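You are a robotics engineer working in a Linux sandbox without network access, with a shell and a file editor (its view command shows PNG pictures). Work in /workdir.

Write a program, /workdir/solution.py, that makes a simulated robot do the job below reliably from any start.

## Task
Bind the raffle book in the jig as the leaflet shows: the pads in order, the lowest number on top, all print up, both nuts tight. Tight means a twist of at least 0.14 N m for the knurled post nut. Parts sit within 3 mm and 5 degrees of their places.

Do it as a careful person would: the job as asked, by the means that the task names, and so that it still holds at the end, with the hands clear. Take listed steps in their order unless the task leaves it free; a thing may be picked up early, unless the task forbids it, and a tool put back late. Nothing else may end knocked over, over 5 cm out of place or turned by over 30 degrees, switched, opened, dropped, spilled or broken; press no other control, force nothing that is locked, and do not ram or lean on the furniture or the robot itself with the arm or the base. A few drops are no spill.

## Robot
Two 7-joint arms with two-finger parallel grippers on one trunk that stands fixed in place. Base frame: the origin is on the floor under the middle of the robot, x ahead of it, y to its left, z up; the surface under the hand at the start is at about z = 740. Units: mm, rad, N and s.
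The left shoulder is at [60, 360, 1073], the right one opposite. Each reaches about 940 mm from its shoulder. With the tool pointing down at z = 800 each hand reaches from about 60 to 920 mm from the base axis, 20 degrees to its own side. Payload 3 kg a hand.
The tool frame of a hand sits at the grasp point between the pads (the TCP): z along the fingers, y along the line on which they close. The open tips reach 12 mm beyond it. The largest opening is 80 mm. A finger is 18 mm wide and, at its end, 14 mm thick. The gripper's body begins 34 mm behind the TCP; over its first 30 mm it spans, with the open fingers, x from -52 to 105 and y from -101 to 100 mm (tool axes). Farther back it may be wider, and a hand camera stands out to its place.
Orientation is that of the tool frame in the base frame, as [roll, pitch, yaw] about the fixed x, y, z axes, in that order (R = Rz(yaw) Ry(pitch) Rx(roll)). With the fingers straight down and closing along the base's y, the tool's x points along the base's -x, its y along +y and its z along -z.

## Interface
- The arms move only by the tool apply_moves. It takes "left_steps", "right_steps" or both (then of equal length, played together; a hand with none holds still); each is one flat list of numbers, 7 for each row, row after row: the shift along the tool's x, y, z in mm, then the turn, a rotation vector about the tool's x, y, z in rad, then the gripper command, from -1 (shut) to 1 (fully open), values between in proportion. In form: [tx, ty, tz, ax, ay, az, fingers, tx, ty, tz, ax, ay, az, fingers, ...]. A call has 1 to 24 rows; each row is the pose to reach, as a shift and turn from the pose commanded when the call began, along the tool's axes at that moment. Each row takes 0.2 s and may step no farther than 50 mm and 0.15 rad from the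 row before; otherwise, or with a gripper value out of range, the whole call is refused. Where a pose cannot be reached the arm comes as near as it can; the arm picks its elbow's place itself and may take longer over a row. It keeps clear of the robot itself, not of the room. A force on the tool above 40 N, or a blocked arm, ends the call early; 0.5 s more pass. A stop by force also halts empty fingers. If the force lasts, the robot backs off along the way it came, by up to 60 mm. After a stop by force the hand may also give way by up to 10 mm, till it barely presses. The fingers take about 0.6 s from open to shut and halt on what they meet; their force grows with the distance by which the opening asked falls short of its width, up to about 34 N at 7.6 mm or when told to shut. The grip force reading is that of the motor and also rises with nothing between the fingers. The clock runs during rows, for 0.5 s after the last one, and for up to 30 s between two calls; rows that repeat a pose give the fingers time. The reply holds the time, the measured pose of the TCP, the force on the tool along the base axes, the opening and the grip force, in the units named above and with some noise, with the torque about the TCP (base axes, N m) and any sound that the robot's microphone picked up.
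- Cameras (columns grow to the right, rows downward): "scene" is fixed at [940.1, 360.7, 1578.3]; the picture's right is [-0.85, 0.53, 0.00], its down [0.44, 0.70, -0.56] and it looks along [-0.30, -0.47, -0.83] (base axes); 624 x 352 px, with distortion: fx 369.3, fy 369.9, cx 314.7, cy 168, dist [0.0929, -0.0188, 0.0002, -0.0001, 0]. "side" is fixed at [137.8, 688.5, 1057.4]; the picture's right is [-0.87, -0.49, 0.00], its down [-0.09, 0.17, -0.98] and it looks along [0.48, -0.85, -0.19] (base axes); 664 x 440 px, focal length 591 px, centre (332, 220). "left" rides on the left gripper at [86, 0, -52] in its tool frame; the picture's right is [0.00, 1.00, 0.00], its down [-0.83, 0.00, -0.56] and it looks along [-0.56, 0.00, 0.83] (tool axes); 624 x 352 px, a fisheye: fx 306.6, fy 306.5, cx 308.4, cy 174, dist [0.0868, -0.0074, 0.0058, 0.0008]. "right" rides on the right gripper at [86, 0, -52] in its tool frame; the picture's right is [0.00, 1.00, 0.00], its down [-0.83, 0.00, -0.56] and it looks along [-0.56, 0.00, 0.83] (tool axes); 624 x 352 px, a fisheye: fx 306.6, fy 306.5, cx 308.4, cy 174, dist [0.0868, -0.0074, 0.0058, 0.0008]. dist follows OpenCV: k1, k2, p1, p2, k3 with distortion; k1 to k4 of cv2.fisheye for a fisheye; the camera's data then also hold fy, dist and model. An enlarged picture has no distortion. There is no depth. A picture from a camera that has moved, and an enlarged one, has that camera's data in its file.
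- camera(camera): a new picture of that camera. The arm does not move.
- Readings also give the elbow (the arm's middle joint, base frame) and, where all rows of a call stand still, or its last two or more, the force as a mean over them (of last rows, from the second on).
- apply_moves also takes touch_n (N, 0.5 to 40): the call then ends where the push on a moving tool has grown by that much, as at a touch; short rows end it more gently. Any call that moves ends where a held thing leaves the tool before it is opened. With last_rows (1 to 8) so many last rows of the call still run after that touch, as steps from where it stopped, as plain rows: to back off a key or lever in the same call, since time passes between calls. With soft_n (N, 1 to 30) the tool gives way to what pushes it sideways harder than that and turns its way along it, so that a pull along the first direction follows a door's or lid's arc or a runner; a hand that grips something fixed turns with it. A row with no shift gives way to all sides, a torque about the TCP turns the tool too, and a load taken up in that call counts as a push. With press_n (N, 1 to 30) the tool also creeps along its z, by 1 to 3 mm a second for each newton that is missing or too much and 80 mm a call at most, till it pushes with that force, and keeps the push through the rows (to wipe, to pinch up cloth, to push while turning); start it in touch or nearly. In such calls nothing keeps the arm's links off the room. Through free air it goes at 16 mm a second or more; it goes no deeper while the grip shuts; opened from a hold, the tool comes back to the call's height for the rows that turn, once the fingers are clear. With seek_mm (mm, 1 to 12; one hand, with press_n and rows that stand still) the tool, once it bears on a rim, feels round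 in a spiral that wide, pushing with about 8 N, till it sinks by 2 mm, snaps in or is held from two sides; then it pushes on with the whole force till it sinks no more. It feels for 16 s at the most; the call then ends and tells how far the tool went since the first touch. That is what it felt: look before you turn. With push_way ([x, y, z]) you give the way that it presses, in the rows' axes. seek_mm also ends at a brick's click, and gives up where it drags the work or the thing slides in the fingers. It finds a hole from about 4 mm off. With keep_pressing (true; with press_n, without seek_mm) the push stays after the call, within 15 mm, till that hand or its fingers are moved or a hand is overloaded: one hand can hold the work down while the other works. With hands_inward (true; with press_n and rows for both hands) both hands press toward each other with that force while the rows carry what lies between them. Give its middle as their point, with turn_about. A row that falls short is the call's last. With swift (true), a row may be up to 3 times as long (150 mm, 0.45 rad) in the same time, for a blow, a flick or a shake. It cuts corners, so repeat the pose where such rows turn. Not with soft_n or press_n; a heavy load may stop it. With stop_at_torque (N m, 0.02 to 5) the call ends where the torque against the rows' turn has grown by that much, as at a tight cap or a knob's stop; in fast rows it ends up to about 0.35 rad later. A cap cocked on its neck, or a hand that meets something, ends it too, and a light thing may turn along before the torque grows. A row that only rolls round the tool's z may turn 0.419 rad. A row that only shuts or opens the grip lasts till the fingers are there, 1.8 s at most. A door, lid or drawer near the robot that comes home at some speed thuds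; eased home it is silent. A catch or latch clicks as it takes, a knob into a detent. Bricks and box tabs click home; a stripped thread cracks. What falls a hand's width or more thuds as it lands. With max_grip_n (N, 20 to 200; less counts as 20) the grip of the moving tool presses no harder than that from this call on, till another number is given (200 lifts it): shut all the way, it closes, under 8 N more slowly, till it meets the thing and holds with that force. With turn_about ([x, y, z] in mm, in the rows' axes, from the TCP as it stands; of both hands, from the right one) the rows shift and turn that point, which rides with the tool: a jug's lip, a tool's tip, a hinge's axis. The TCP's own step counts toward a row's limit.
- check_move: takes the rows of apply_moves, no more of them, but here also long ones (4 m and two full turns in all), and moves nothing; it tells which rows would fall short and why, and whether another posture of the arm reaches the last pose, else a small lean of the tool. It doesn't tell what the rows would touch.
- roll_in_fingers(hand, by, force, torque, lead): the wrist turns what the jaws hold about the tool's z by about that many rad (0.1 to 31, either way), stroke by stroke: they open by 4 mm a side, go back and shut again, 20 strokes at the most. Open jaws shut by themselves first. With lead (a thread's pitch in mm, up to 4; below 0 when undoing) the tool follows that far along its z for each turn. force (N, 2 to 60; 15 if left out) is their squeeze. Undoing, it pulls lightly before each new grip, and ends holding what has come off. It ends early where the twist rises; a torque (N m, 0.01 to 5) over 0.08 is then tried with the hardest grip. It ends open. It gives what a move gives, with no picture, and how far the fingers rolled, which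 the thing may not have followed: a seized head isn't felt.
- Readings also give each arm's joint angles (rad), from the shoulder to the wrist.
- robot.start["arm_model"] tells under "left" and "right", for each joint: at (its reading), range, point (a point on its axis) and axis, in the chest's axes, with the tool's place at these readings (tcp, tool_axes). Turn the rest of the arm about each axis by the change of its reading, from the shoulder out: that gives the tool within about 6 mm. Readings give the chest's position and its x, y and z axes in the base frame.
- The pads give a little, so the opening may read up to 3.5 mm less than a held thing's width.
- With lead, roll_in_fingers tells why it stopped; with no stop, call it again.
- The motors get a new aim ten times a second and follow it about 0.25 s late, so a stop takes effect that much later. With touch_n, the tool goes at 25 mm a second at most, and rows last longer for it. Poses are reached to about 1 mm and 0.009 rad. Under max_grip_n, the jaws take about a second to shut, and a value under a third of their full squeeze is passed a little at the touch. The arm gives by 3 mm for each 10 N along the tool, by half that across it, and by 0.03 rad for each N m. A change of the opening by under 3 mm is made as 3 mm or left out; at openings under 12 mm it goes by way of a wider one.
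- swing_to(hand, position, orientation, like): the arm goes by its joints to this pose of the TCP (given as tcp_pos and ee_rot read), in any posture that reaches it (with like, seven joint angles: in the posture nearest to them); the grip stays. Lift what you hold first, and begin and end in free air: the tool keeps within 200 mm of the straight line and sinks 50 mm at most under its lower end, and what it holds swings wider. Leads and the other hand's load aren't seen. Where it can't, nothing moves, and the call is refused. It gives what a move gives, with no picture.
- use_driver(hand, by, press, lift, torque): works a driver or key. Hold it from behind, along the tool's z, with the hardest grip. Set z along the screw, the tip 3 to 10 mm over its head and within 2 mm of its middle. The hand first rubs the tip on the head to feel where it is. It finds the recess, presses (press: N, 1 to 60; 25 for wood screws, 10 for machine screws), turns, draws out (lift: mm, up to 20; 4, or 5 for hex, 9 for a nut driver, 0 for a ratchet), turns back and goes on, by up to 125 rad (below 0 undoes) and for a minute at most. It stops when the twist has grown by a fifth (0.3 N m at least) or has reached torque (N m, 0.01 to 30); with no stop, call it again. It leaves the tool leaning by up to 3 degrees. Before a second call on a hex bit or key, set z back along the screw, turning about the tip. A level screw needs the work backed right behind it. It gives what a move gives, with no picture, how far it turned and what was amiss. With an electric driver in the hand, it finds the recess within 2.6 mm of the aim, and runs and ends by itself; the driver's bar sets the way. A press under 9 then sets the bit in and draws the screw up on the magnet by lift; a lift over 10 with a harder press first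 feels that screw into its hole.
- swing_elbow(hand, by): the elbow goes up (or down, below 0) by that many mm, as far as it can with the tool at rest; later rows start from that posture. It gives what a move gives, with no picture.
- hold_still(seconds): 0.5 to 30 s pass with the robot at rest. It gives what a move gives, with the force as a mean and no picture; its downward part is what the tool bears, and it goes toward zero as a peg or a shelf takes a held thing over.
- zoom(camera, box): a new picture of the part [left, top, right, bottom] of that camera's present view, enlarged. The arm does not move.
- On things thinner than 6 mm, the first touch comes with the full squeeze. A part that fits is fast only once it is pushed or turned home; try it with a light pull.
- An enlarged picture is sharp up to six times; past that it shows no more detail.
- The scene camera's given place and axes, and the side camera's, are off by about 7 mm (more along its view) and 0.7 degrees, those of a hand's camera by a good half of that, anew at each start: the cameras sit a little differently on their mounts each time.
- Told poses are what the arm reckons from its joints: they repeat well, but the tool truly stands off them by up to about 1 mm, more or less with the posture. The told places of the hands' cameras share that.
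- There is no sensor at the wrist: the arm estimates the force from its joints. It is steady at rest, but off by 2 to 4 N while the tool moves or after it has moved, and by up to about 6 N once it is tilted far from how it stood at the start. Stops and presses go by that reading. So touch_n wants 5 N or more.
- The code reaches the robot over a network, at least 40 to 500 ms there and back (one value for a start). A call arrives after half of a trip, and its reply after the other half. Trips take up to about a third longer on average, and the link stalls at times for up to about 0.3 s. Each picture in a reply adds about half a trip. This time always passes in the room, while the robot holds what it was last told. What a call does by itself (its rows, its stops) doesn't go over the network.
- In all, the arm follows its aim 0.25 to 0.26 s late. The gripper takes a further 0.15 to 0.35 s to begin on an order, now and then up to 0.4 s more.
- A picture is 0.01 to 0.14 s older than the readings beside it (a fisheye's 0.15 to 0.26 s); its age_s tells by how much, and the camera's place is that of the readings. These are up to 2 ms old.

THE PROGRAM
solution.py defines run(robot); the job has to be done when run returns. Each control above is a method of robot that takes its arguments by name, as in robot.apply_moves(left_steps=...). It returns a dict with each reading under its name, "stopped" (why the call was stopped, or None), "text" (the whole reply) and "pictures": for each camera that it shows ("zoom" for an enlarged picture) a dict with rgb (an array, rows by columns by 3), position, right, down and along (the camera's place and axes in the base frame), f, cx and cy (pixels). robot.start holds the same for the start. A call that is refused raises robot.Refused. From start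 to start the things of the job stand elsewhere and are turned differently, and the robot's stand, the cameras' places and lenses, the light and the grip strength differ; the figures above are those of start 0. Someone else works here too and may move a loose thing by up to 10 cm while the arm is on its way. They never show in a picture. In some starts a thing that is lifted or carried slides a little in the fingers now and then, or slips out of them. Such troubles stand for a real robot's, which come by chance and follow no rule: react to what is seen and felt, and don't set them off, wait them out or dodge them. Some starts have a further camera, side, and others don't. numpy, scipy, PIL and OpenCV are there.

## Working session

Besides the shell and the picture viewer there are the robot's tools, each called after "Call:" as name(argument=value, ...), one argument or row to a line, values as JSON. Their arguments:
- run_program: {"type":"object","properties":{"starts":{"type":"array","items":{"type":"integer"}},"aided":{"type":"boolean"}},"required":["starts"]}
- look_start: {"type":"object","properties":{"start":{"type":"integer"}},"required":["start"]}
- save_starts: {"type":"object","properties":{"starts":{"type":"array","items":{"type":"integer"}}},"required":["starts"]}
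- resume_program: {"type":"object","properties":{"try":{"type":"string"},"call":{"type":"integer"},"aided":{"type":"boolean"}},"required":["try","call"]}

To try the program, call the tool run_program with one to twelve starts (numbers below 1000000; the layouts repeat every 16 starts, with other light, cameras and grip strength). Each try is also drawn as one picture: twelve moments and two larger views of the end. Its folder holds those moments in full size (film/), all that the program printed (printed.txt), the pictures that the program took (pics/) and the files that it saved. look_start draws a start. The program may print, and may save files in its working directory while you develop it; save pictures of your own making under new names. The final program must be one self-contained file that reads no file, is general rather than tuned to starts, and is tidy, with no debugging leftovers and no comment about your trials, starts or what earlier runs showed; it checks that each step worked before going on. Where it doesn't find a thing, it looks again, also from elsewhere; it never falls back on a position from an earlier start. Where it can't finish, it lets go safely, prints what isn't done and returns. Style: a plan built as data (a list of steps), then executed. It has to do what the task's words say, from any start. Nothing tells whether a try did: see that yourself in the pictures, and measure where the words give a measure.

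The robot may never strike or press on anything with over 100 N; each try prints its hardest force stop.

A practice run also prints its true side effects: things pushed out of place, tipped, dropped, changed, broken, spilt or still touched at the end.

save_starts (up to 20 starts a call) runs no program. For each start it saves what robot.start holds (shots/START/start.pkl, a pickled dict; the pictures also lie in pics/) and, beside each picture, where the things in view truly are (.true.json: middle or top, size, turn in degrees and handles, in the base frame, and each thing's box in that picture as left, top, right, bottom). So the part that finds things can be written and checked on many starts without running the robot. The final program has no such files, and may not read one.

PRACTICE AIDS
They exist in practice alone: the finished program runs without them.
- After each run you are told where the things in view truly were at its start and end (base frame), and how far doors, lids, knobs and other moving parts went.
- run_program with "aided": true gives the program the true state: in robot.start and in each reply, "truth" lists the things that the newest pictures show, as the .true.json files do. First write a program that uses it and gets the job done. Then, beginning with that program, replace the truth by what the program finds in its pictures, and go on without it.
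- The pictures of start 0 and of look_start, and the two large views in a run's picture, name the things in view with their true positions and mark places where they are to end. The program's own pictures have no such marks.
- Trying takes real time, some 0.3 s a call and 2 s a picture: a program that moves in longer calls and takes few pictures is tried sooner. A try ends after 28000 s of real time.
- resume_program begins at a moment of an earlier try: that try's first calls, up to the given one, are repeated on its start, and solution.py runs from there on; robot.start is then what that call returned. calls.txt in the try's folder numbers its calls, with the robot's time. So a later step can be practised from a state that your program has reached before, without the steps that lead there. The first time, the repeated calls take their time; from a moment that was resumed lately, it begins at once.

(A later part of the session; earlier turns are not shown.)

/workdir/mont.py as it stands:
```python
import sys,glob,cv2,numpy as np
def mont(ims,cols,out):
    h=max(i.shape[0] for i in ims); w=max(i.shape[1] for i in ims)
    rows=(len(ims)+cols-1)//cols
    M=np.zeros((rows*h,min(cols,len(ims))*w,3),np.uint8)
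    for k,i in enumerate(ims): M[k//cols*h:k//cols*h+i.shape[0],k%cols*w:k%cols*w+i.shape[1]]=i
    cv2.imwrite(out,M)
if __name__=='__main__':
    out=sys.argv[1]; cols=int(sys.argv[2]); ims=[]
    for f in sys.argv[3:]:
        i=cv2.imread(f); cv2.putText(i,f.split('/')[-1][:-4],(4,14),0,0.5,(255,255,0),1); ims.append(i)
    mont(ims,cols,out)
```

View /workdir/v/a.png

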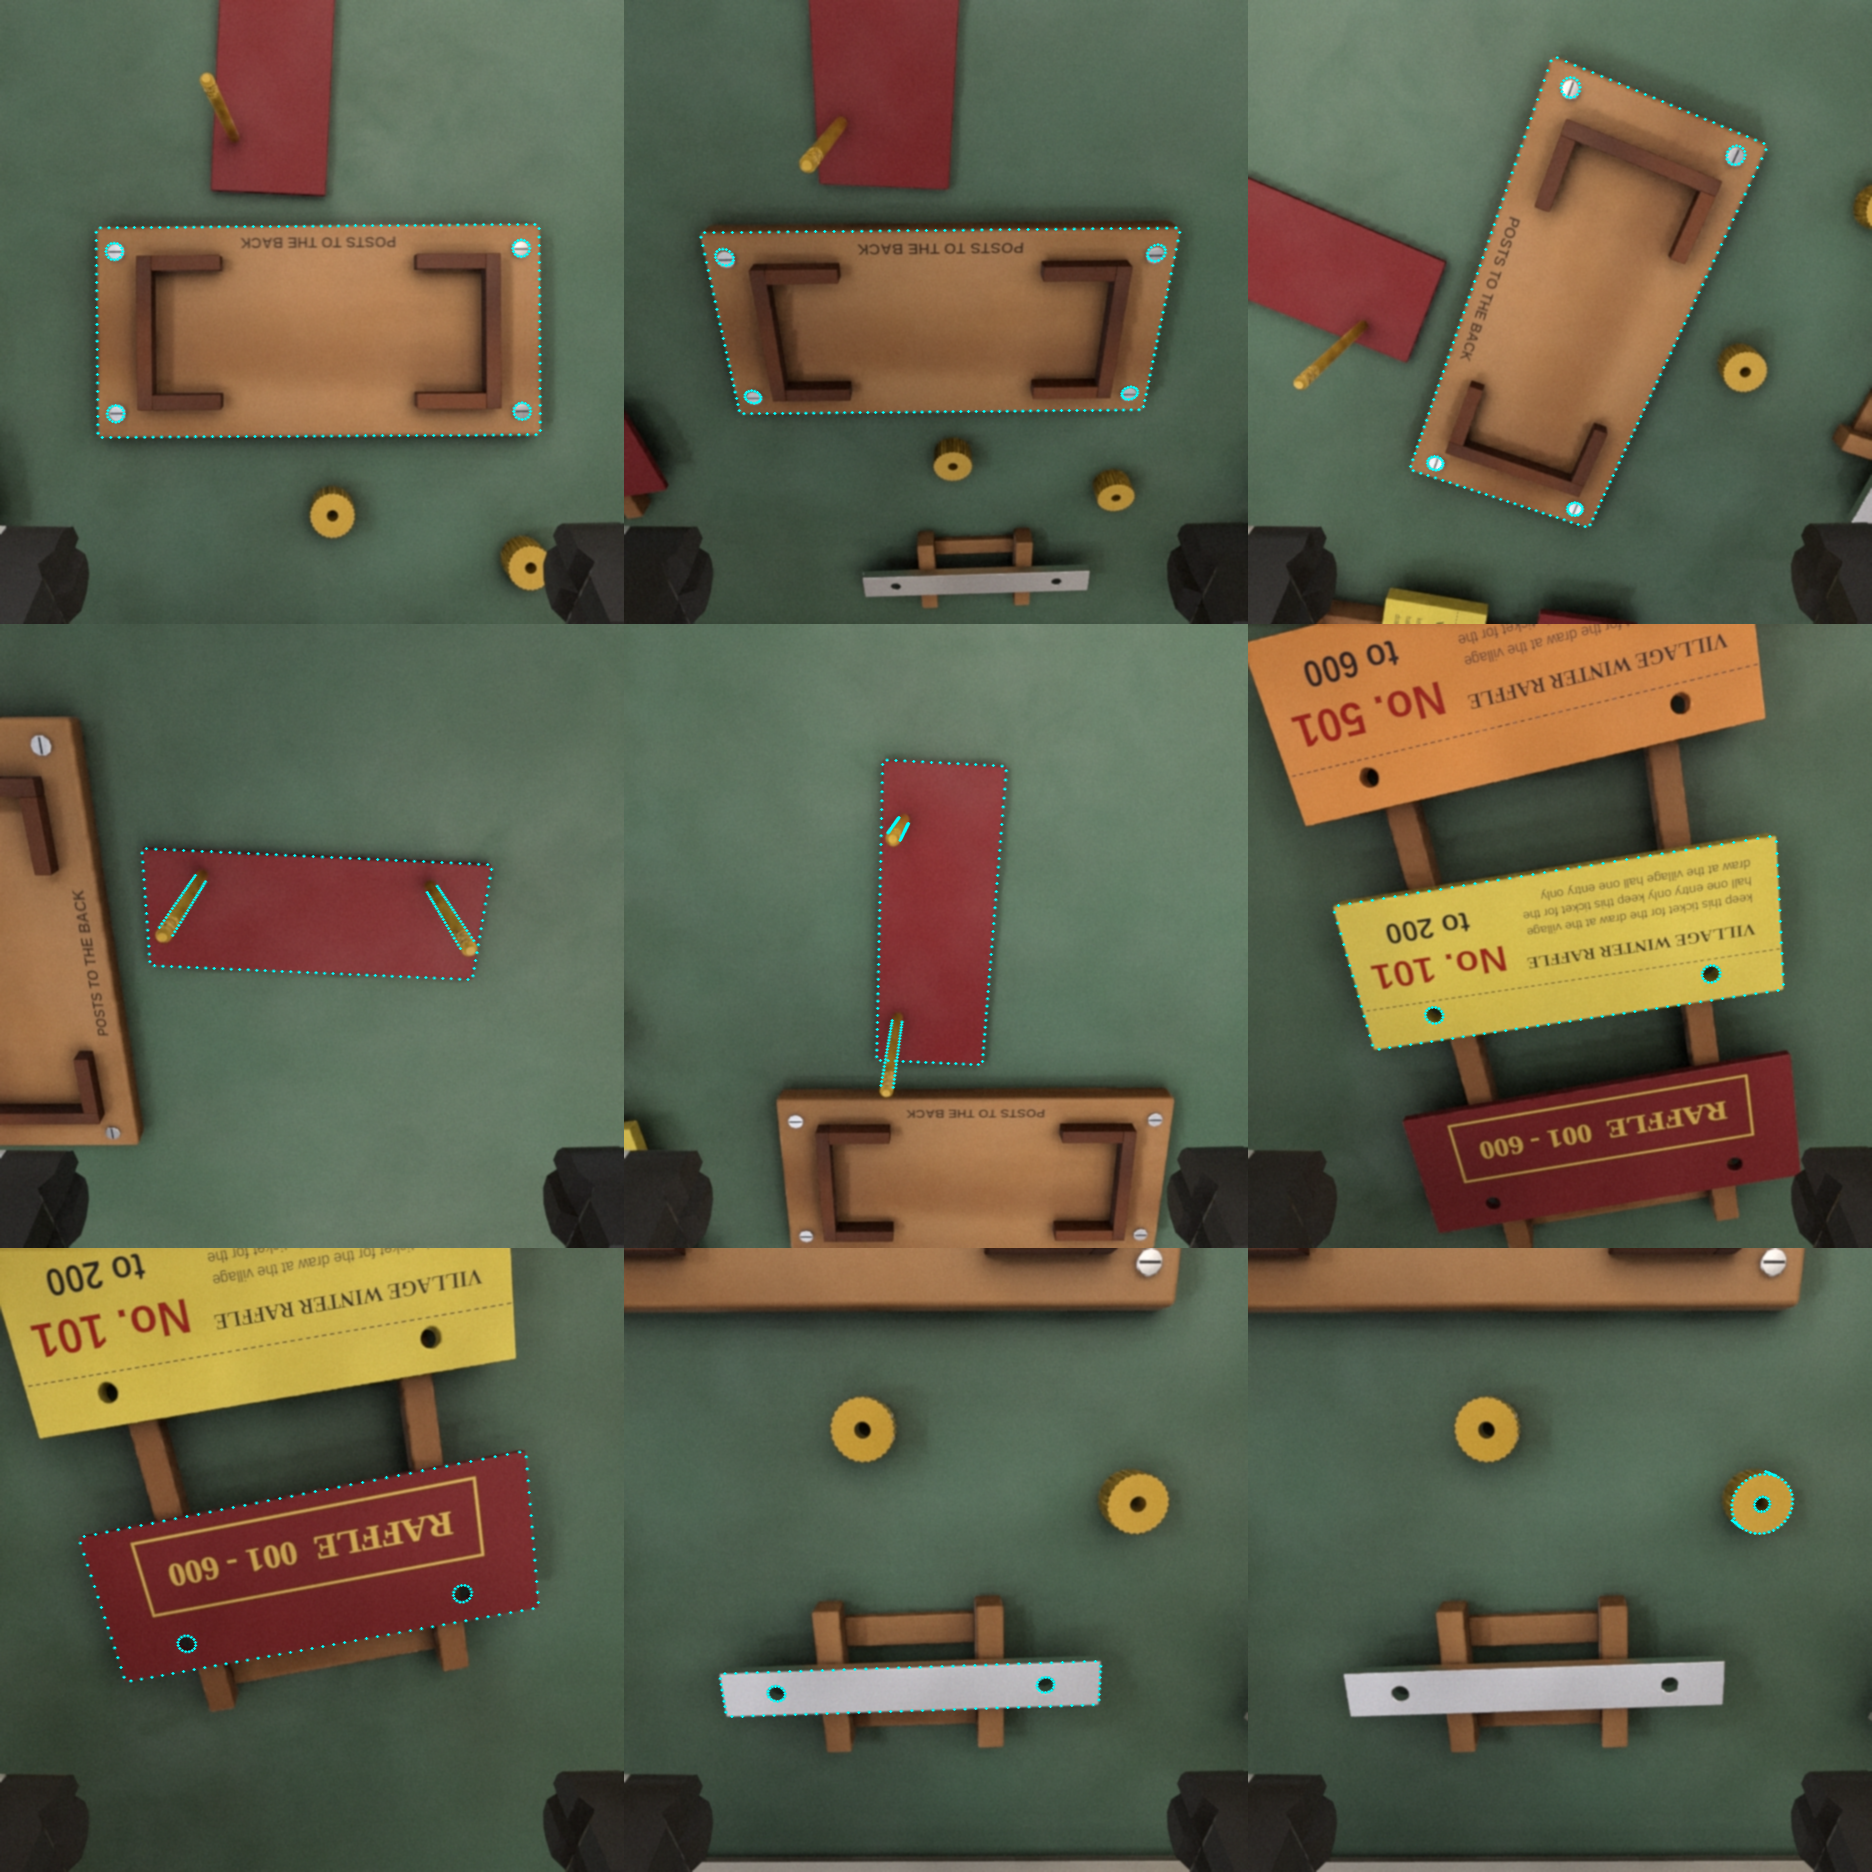

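```bash
cd /workdir && ls -la . src runs && cat src/a_geometry.py src/b_things.py
```

```text
.:
total 72
drwxr-xr-x  8 agent agent 4096 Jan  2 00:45 .
drwxr-xr-x 22 root  root  4096 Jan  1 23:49 ..
-rw-r--r--  1 agent agent 2283 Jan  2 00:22 ba.py
-rw-r--r--  1 agent agent 2648 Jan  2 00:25 base.py
-rw-r--r--  1 agent agent 1742 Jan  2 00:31 dev1.py
-rw-r--r--  1 agent agent 2156 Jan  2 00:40 dev2.py
-rw-r--r--  1 agent agent  760 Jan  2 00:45 devlib.py
-rw-r--r--  1 agent agent 1741 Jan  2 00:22 m1.py
-rw-r--r--  1 agent agent  562 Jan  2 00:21 mont.py
drwxr-xr-x  2 agent agent 4096 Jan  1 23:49 pics
drwxr-xr-x  7 agent agent 4096 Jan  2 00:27 runs
drwxr-xr-x 78 agent agent 4096 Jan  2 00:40 shots
-rw-r--r--  1 agent agent 4242 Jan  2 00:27 solution.py
drwxr-xr-x  2 agent agent 4096 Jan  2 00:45 src
drwxr-xr-x  3 agent agent 4096 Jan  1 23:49 start0
-rw-r--r--  1 agent agent 1834 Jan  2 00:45 t1.py
drwxr-xr-x  2 agent agent 4096 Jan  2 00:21 v

runs:
total 28
drwxr-xr-x 7 agent agent 4096 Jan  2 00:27 .
drwxr-xr-x 8 agent agent 4096 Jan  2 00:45 ..
drwxr-xr-x 4 agent agent 4096 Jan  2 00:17 002_start0
drwxr-xr-x 4 agent agent 4096 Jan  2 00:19 003_start0
drwxr-xr-x 4 agent agent 4096 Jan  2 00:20 004_start0
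drwxr-xr-x 4 agent agent 4096 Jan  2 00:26 005_start0
drwxr-xr-x 4 agent agent 4096 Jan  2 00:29 006_start0

src:
total 32
drwxr-xr-x 2 agent agent 4096 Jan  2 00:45 .
drwxr-xr-x 8 agent agent 4096 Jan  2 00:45 ..
-rw-r--r-- 1 agent agent 1738 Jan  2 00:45 a_geometry.py
-rw-r--r-- 1 agent agent 4381 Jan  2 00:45 b_things.py
-rw-r--r-- 1 agent agent 9599 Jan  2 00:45 c_sight.py
"""Bind the raffle book: back board, six pads, cover, clamp strip and two nuts.

Poses are 4 x 4 matrices in the base frame; lengths are in mm, angles in rad.
A part's frame lies under its middle: x along it, y toward its holes, z up.
"""
import itertools
import math
from dataclasses import dataclass

import cv2
import numpy as np
from scipy.spatial.transform import Rotation

# ------------------------------------------------------------------ geometry


def shift(x=0.0, y=0.0, z=0.0):
    pose = np.eye(4)
    pose[:3, 3] = x, y, z
    return pose


def turn(x=0.0, y=0.0, z=0.0):
    pose = np.eye(4)
    pose[:3, :3] = Rotation.from_rotvec([x, y, z]).as_matrix()
    return pose


def about(point, rotation):
    """The rotation, made about a point."""
    return shift(*point) @ rotation @ shift(*-np.asarray(point))


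def inverse(pose):
    return np.linalg.inv(pose)


def carried(pose, points):
    return np.asarray(points, float) @ pose[:3, :3].T + pose[:3, 3]


def place(pose):
    return pose[:3, 3]


def rotvec(pose):
    return Rotation.from_matrix(pose[:3, :3]).as_rotvec()


def length(vectors):
    return np.linalg.norm(vectors, axis=-1)


def unit(vectors):
    return vectors / (length(vectors)[..., None] + 1e-12)


def wrapped(angle):
    return (angle + math.pi) % math.tau - math.pi


def heading(pose):
    return math.atan2(pose[1, 0], pose[0, 0])


def slope(pose):
    """Angle between a part's z and the vertical."""
    return math.acos(np.clip(pose[2, 2], -1, 1))


def lattice(*axes):
    return np.array(list(itertools.product(*axes)), float)


def span(low, high, step):
    return np.linspace(low, high, max(2, math.ceil((high - low) / step) + 1))


DOWN = turn(y=math.pi)
FLIP = turn(z=math.pi)

# -------------------------------------------------------------------- things

# Brightness, log(red / green) and log(blue / green), each less that of the table; then their spreads.
COLOURS = {
    "table": ((-0.10, 0.00, 0.00), (0.35, 0.07, 0.07)),
    "wood": ((0.22, 0.58, -0.22), (0.35, 0.10, 0.08)),
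    "fence": ((-0.45, 0.85, 0.00), (0.35, 0.18, 0.15)),
    "red": ((-0.36, 1.20, 0.20), (0.35, 0.28, 0.10)),
    "brass": ((0.45, 0.42, -0.52), (0.30, 0.09, 0.15)),
    "post": ((0.00, 0.45, -0.65), (0.50, 0.18, 0.28)),
    "steel": ((0.70, 0.23, 0.20), (0.45, 0.09, 0.09)),
    "orange": ((0.46, 0.60, -0.39), (0.25, 0.13, 0.07)),
    "blue": ((0.62, 0.02, 0.37), (0.30, 0.09, 0.09)),
    "green": ((0.55, -0.05, -0.07), (0.20, 0.07, 0.06)),
    "pink": ((0.65, 0.59, 0.33), (0.30, 0.13, 0.09)),
    "yellow": ((0.55, 0.32, -0.60), (0.30, 0.09, 0.12)),
    "white": ((0.80, 0.26, 0.15), (0.30, 0.08, 0.08)),
}

HOLE_X, HOLE_Y, HOLE_RADIUS = 50.0, 17.5, 3.2
POST_TOP, POST_RADIUS = 74.0, 2.5
JIG_HEIGHT, FENCE_HEIGHT = 12.0, 8.0
LEAFLET_RISE = 1.37


@dataclass(frozen=True)
class Outline:
    """The edges of a level rectangle, the top of a slab of that depth."""
    name: str
    colour: str
    middle: tuple
    half: tuple
    depth: float

    def trace(self, eye):
        rows = []
        for axis, sign in itertools.product((0, 1), (-1, 1)):
            out, along = np.eye(3)[axis] * sign, np.eye(3)[1 - axis]
            reach = self.half[1 - axis] - 2
            steps = span(-reach, reach, min(4.0, reach / 3))[:, None]
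            rows += [(point, along, out) for point in self.middle + out * self.half[axis] + steps * along]
        return np.array(rows)


@dataclass(frozen=True)
class Ring:
    """The rim of a level disc (sign 1) or hole (sign -1)."""
    name: str
    colour: str
    middle: tuple
    radius: float
    sign: int = 1
    depth: float = 0.0

    def trace(self, eye):
        angle = np.linspace(0, math.tau, 16 if self.radius < 6 else 40, endpoint=False)
        out = np.c_[np.cos(angle), np.sin(angle), 0 * angle]
        return np.stack([self.middle + self.radius * out, np.cross([0, 0, 1], out), self.sign * out], 1)


@dataclass(frozen=True)
class Rod:
    """The two flanks of an upright cylinder, as seen from the eye."""
    name: str
    colour: str
    foot: tuple
    height: float
    radius: float
    depth: float = 0.0

    def trace(self, eye):
        toward = (eye - self.foot) * [1, 1, 0]
        if length(toward) < 3 * self.radius:
            return np.zeros((0, 3, 3))
        bearing, aside = math.atan2(toward[1], toward[0]), math.acos(self.radius / length(toward))
        outs = [np.array([math.cos(a), math.sin(a), 0]) for a in (bearing - aside, bearing + aside)]
        return np.array([(self.foot + self.radius * out + [0, 0, z], (0, 0, 1), out)
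                         for out in outs for z in span(0, self.height, min(3.0, self.height / 6))])


@dataclass(frozen=True)
class Thing:
    name: str
    kind: str
    colour: str
    size: tuple
    edges: tuple
    hole_y: float = 0.0


def slab_edges(colour, size):
    return (Outline("outline", colour, (0, 0, size[2]), (size[0] / 2, size[1] / 2), size[2]),)


def post_edges(low):
    return tuple(Rod("posts", "post", (x, HOLE_Y, low), POST_TOP - 4 - low, POST_RADIUS)
                 for x in (-HOLE_X, HOLE_X))


def leaf(name, kind, colour, size, hole_y=HOLE_Y):
    """A flat part that is threaded on the posts."""
    holes = tuple(Ring("holes", colour, (x, hole_y, size[2]), HOLE_RADIUS, -1) for x in (-HOLE_X, HOLE_X))
    return Thing(name, kind, colour, size, slab_edges(colour, size) + holes, hole_y)


def pad(colour):
    return leaf(f"{colour} pad", "pad", colour, (150, 55, 8))


JIG = Thing("jig", "jig", "wood", (208, 99, 0), (
    Outline("outline", "wood", (0, 0, 0), (103.7, 49.2), JIG_HEIGHT),
    *(Ring("screws", "steel", (x, y, 0.8), 3.9) for x in (-95, 95) for y in (-38, 38))))
BOARD = Thing("back board", "board", "red", (152, 56, 4), slab_edges("red", (152, 56, 4)) + post_edges(10))
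COVER = leaf("cover", "cover", "red", (152, 56, 4))
STRIP = leaf("clamp strip", "strip", "steel", (140, 18, 5), hole_y=0.0)
NUT = Thing("nut", "nut", "brass", (20.6, 20.6, 12), (
    Ring("outline", "brass", (0, 0, 12), 10.3, depth=12),
    Ring("holes", "brass", (0, 0, 12), 2.6, -1),
    Rod("flanks", "post", (0, 0, 1), 10, 10.4)))
```

```bash
cd /workdir && cat src/c_sight.py devlib.py t1.py base.py
```

```text
# --------------------------------------------------------------------- sight


def tones(rgb):
    log = np.log(np.maximum(rgb, 0) + 8)
    return np.stack([log.mean(-1), log[..., 0] - log[..., 1], log[..., 2] - log[..., 1]], -1)


def likeness(tone, middle, spread):
    return np.exp(-0.5 * np.square((tone - np.float32(middle)) / np.float32(spread)).sum(-1))


def table_tone(rgb):
    tone = tones(rgb[::4, ::4].astype(np.float32)).reshape(-1, 3)
    green = (tone[:, 1] < -0.08) & (tone[:, 2] < 0.0)
    return np.median(tone[green] if green.any() else tone, axis=0)


class Lens:
    """What is learnt about one hand's camera: its true seat on its mount, and how it sees the table."""

    def __init__(self):
        self.seat = np.eye(4)
        self.table = None


class View:
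    """An enlarged picture with the poses of the camera and the tool that took it."""

    def __init__(self, picture, lens, tool):
        self.lens, self.tool = lens, tool
        self.rgb = cv2.GaussianBlur(np.asarray(picture["rgb"], np.float32), (0, 0), 0.7)
        self.focal, self.centre = picture["f"], np.array([picture["cx"], picture["cy"]]) - 0.5
        axes = np.array([picture["right"], picture["down"], picture["along"]]).T
        self.told = shift(*picture["position"]) @ turn(*Rotation.from_matrix(axes).as_rotvec())
        if lens.table is None:
            lens.table = table_tone(self.rgb)

    @property
    def camera(self):
        return self.told @ self.lens.seat

    def pixels(self, points):
        local = carried(inverse(self.camera), points)
        return local[..., :2] / np.maximum(local[..., 2:], 1e-3) * self.focal + self.centre

    def shows(self, pixels, margin=0):
        return ((pixels >= margin) & (pixels <= np.array(self.rgb.shape[1::-1]) - 1 - margin)).all(-1)

    def sample(self, pixels):
        grid = np.clip(pixels, -9, 9999).astype(np.float32)
        grid = grid.reshape(-1, grid.shape[-2], 2)
        rgb = cv2.remap(self.rgb, grid, None, cv2.INTER_LINEAR, borderMode=cv2.BORDER_REPLICATE)
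        return rgb.reshape(pixels.shape[:-1] + (3,))

    def tone(self, rgb):
        return tones(rgb) - self.lens.table

    def likeness(self, colour, points):
        pixels = self.pixels(points)
        return likeness(self.tone(self.sample(pixels)), *COLOURS[colour]) * self.shows(pixels)


CELL = 2.0
FIELD = np.stack(np.meshgrid(np.arange(230, 981, CELL), np.arange(-640, 561, CELL), indexing="ij"), -1)
FARTHEST = 905.0


def field_at(z):
    """The work area as a grid of points at one height."""
    return np.dstack([FIELD, np.full(FIELD.shape[:2], z)])


def footprint(size, angle, grow):
    """A mask, in cells, of a thing lying at that angle."""
    n = math.ceil((math.hypot(*size[:2]) / 2 + 14) / CELL)
    x, y = np.mgrid[-n:n + 1, -n:n + 1] * CELL
    if size[0] == size[1]:
        return (np.hypot(x, y) <= size[0] / 2 + grow).astype(np.float32)
    along, across = x * math.cos(angle) + y * math.sin(angle), y * math.cos(angle) - x * math.sin(angle)
    return ((abs(along) <= size[0] / 2 + grow) & (abs(across) <= size[1] / 2 + grow)).astype(np.float32)


def sightings(view, thing, heights, count=3):
    """Rough poses of patches with the thing's colour and shape, as (score, pose), the best first."""
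    found = []
    angles = [0.0] if thing.kind == "nut" else np.arange(0, math.pi, math.pi / 36)
    for z in heights:
        points = field_at(z)
        rows, columns = np.nonzero(view.shows(view.pixels(points)))
        if not rows.size:
            continue
        points = points[rows.min():rows.max() + 1, columns.min():columns.max() + 1]
        like = np.minimum(1.5 * view.likeness(thing.colour, points), 1).astype(np.float32)
        scores = []
        for angle in angles:
            face = footprint(thing.size, angle, -1)
            rim = footprint(thing.size, angle, 9) - footprint(thing.size, angle, 3)
            kernel = face / face.sum() - rim / rim.sum()
            scores.append(cv2.filter2D(like, -1, kernel, borderType=cv2.BORDER_CONSTANT))
        best, which = np.max(scores, 0) * (points[..., 0] < FARTHEST), np.argmax(scores, 0)
        for _ in range(count):
            cell = np.unravel_index(best.argmax(), best.shape)
            pose = shift(*points[cell]) @ turn(z=angles[which[cell]]) @ shift(z=-thing.size[2])
            found.append((float(best[cell]), pose))
            best[length(points - points[cell]) < 0.3 * thing.size[0] + 8] = 0
    return sorted((item for item in found if item[0] > 0.2), key=lambda item: -item[0])


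def match_edge(view, edge, pose, reach):
    """Look across one edge of a thing, up to reach mm each way, for the border of its colour.

    Gives the edge's points in view, their normals in the picture, the pixels found and how sure each is.
    """
    eye = carried(inverse(pose), place(view.camera))
    point, along, out = edge.trace(eye).transpose(1, 0, 2)
    flank = edge.depth * (unit(eye - point) * out).sum(-1)
    at = view.pixels(carried(pose, point))
    keep = view.shows(at, 4) & ((flank < 1.0) | (reach < 1.3))
    if not keep.any():
        return np.zeros((0, 3)), np.zeros((0, 2)), np.zeros((0, 2)), np.zeros(0)
    points, at = carried(pose, point[keep]), at[keep]
    tangent = unit(view.pixels(carried(pose, point + 0.1 * along))[keep] - at)
    normal = tangent[:, ::-1] * [1, -1]
    normal *= np.sign(((view.pixels(carried(pose, point + 0.1 * out))[keep] - at) * normal).sum(-1))[:, None]
    per_mm = view.focal / np.median(carried(inverse(view.camera), points)[:, 2])
    far = max(3, round(reach * per_mm))
    window = int(np.clip(0.4 * far, 2, max(2, (4 if isinstance(edge, Outline) else 1.5) * per_mm)))
    steps = np.arange(-far - window, far + window + 2) - 0.5
    line = at[:, None] + steps[:, None] * normal[:, None]
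    profile = sum(view.sample(line + side * tangent[:, None]) for side in (-1, 0, 1)) / 3
    total = np.cumsum(np.pad(profile, ((0, 0), (1, 0), (0, 0))), axis=1)
    means = (total[:, window:] - total[:, :-window]) / window
    inner, outer = means[:, :-window], means[:, window:]
    contrast = length(inner - outer)
    middle, spread = COLOURS[edge.colour]
    tone_in, tone_out = view.tone(inner), view.tone(outer)
    akin = likeness(tone_in, middle, spread) > 0.1
    if akin.any():
        middle = np.median(tone_in[akin], axis=0)
    like_in, like_out = (likeness(t, middle, np.multiply(spread, 1.3)) for t in (tone_in, tone_out))
    offset = np.arange(-far - 1, far + 2)
    sure = np.minimum(1.5 * like_in, 1) * (1 - 0.75 * like_out) * contrast ** 2 / (contrast ** 2 + 12 ** 2)
    peak = (contrast >= np.roll(contrast, 1, 1)) & (contrast > np.roll(contrast, -1, 1)) & (abs(offset) <= far)
    best = np.clip((sure * peak * (1 - 0.4 * (offset / far) ** 2)).argmax(1), 1, len(offset) - 2)
    rows = np.arange(len(at))
    before, top, after = (contrast[rows, best + i] for i in (-1, 0, 1))
    fine = np.clip(0.5 * (before - after) / np.minimum(before - 2 * top + after, -1e-6), -0.5, 0.5)
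    return points, normal, at + (offset[best] + fine)[:, None] * normal, (sure * peak)[rows, best]


@dataclass
class Fit:
    pose: np.ndarray
    support: dict


WIDE, NARROW = (16, 12, 8, 5, 3, 2, 1.2, 0.8, 0.8), (3, 2, 1.2, 0.8, 0.8)
FREE, LEVEL, SEAT = (30, 30, 30, 0.5, 0.5, 0.5), (30, 30, 30, 2e-4, 2e-4, 0.5), (5, 5, 5, 0.01, 0.01, 0.01)


def fit(edges, views, guess, reaches=WIDE, freedom=FREE, reseat=False):
    """Move the guess till the edges lie on those in the views; with reseat, also the camera on its mount.

    freedom is how far the pose may stray: mm along, and rad about, its own axes.
    """
    pose, lens = guess, views[0].lens
    stiffness = 1 / np.square(freedom + SEAT)
    support = {}
    for reach in reaches:
        matches = [(view, edge.name, *match_edge(view, edge, pose, reach)) for view in views for edge in edges
                   if reach < 6 or getattr(edge, "radius", 9) > 6 or len(edges) < 3]
        matches = [(view, name, carried(inverse(pose), points), *rest) for view, name, points, *rest in matches]
        for _ in range(3):
            normal_matrix = np.diag(stiffness)
            stray = inverse(guess) @ pose
            pull = stiffness * np.r_[place(stray), rotvec(stray), place(lens.seat), rotvec(lens.seat)]
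            support = {}
            for view, name, points, normal, found, sure in matches:
                in_camera = inverse(view.camera) @ pose
                local = carried(in_camera, points)
                scale = view.focal / np.maximum(local[:, 2], 1.0)
                miss = ((view.pixels(carried(pose, points)) - found) * normal).sum(-1)
                way = np.c_[normal, -(normal * local[:, :2]).sum(-1) * scale / view.focal] * scale[:, None]
                own = way @ in_camera[:3, :3]
                slopes = np.c_[own, np.cross(points, own), -way * reseat, -np.cross(local, way) * reseat]
                slack = np.maximum(0.3 * reach * scale, 0.7)
                weight = sure * (sure > 0.08) / (1 + (miss / slack) ** 2) ** 2 / (0.5 * slack) ** 2
                normal_matrix += slopes.T @ (slopes * weight[:, None])
                pull += slopes.T @ (miss * weight)
                support.setdefault(name, []).extend((sure > 0.12) & (abs(miss) < np.maximum(0.4 * scale, 1.0)))
            step = -np.linalg.solve(normal_matrix, pull)
            pose = pose @ shift(*step[:3]) @ turn(*step[3:6])
            if reseat:
                lens.seat = lens.seat @ shift(*step[6:9]) @ turn(*step[9:])
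    return Fit(pose, {name: float(np.mean(hits)) if hits else 0.0 for name, hits in support.items()})

import glob,pickle,time
exec(''.join(open(f).read() for f in sorted(glob.glob('/workdir/src/[a-y]_*.py'))))
np.set_printoptions(precision=2,suppress=True,linewidth=220)
from mont import mont
def draw(view,items,k=1):
    im=cv2.resize(np.clip(view.rgb,0,255).astype(np.uint8)[:,:,::-1],None,fx=k,fy=k,interpolation=cv2.INTER_CUBIC).copy()
    for edges,pose,col in items:
        eye=carried(inverse(pose),place(view.camera))
        for e in edges:
            t=e.trace(eye)
            for u in view.pixels(carried(pose,t[:,0])):
                if abs(u).max()<5000: cv2.circle(im,tuple(((u+.5)*k*16-8).round().astype(int).tolist()),14,col,-1,cv2.LINE_AA,4)
    return im
def ps(T): return f"{place(T)} yaw {math.degrees(heading(T)):.2f} n {T[:2,2]*57.3}"
from devlib import *
LOG=pickle.load(open('runs/004_start0/log.pkl','rb'))
lens=Lens(); V=[View(l['pic'],lens,None) for l in LOG[:10]]
print(lens.table)
t=time.time(); s=sightings(V[0],JIG,[752]); print(time.time()-t,[(round(a,2),ps(b)) for a,b in s])
J=s[0][1]
t=time.time(); f=fit(JIG.edges,V[:5],J,WIDE+(0.8,),LEVEL,True); print(time.time()-t,ps(f.pose),f.support,place(lens.seat),rotvec(lens.seat)*1000)
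ims=[draw(V[i],[(JIG.edges,f.pose,(255,255,0))]) for i in (0,1,3)]
for e in (JIG.edges[:1],JIG.edges[1:]):
    l=lens.seat.copy(); g=fit(e,V[:5],f.pose,NARROW,LEVEL,True); print(ps(g.pose),g.support,place(lens.seat),rotvec(lens.seat)*1000); lens.seat=l
for i in range(5): g=fit(JIG.edges,V[i:i+1],f.pose,NARROW,LEVEL); print(i,ps(g.pose),g.support)
for i,th in ((5,BOARD),(6,BOARD),(7,pad('yellow')),(8,COVER),(9,STRIP),(9,NUT)):
    t=time.time(); s=sightings(V[i],th,[748,756]); items=[]
    for sc,g in s[:1]:
        for fl in (np.eye(4),FLIP):
            r=fit(th.edges,[V[i]],g@fl); print(th.name,round(sc,2),ps(r.pose),r.support); items.append((sum(r.support.values()),r.pose))
    print(time.time()-t); ims.append(draw(V[i],[(th.edges,max(items,key=lambda a:a[0])[1],(255,255,0))]))
mont(ims,3,'v/a.png')
L5=pickle.load(open('runs/005_start0/log.pkl','rb'))
for i,l in enumerate(L5):
    v=View(l['pic'],lens,None); tool=shift(*l['p']); tool[:3,:3]=l['R']
    for th,n in ((BOARD,'back'),(pad('orange'),'orange')):
        if (n=='back')!=l['tag'].startswith('board'): continue
        for t in l['truth']:
            if t['name'].startswith(n):
                g=shift(*t['centre'][:2],t['foot_top_z'][0])@turn(z=math.radians(t['yaw']))
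                r=fit(th.edges,[v],g@shift(3,-2,2)@turn(.03,.02,.03)); print(l['tag'],t['centre'][:2],t['foot_top_z'][0],ps(r.pose),r.support,'in tool',ps(inverse(tool)@r.pose))
import numpy as np, cv2, pickle, math, time
from scipy.spatial.transform import Rotation as Rot
np.set_printoptions(precision=2,suppress=True,linewidth=200)
def rz(a): return Rot.from_rotvec([0,0,a]).as_matrix()
def ry(a): return Rot.from_rotvec([0,a,0]).as_matrix()
def rx(a): return Rot.from_rotvec([a,0,0]).as_matrix()
def down(yaw): return rz(yaw)@np.diag([-1.,1.,-1.])
CAM=np.array([86.,0,-52])
LOG=[]
def lookpose(target,dist,yaw,tilt):
    R=down(yaw)@ry(tilt)
    al=R@np.array([-0.561,0,0.828])
    return np.array(target)-al*dist-R@CAM,R
class Arm:
    def __init__(s,robot,side):
        s.r=robot; s.side=side; s.read(robot.start); s.g=s.w/40-1
    def read(s,rep):
        s.rep=rep
        s.p=np.array(rep[s.side+'_tcp_pos'],float); s.R=Rot.from_euler('xyz',rep[s.side+'_ee_rot']).as_matrix()
        s.w=rep[s.side+'_width']; s.F=np.array(rep[s.side+'_contact_force']); s.gf=rep[s.side+'_grasp_force']
        return rep
    def rows(s,rows,**kw):
        return s.read(s.r.apply_moves(**{s.side+'_steps':[float(v) for r in rows for v in r]},**kw))
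    def go(s,p,R=None,w=None,step=40,hold=0,**kw):
        R=s.R if R is None else R
        if w is not None: s.g=w/40-1
        p=np.array(p,float)
        for _ in range(6):
            d=s.R.T@(p-s.p); w=Rot.from_matrix(s.R.T@R).as_rotvec()
            n=max(1,math.ceil(np.linalg.norm(d)/step),math.ceil(np.linalg.norm(w)/0.14))
            m=min(n,24-hold)
            rep=s.rows([[*(d*i/n),*(w*i/n),s.g] for i in list(range(1,m+1))+[m]*hold],**kw)
            if rep['stopped'] or m==n: break
        print(s.side,'t',rep['t'],'to',p,'err',s.p-p,Rot.from_matrix(s.R@R.T).as_rotvec()*1000,'F',s.F,'w',s.w,s.gf,rep['stopped'] or '', extra(rep))
        return rep
    def settle(s,p,R=None,n=3):
        R=s.R if R is None else R
        for i in range(n):
            if np.linalg.norm(s.p-p)<0.25 and Rot.from_matrix(s.R@R.T).magnitude()<0.002: break
            s.go(p,R)
    def grip(s,w,**kw):
        s.g=w/40-1
        rep=s.rows([[0,0,0,0,0,0,s.g]]*2,**kw); print(s.side,'grip',w,'t',rep['t'],s.w,s.gf,s.F,s.p,extra(rep))
    def zoom(s,tag,box):
        rep=s.r.zoom(camera=s.side,box=box)
        LOG.append(dict(tag=tag,pic=rep['pictures']['zoom'],p=s.p,R=s.R,side=s.side,truth=rep.get('truth'),w=s.w))
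        pickle.dump(LOG,open('log.pkl','wb'))
        return rep
def extra(rep):
    return ' | '.join(l for l in rep['text'].split('\n') if not l.startswith(('t:','left_','right_','chest','right joints','left joints')))
def truth(rep,name):
    T=rep['truth']
    if isinstance(T,dict): T=T.get('things',T)
    return [t for t in T if t['name'].startswith(name)]
```

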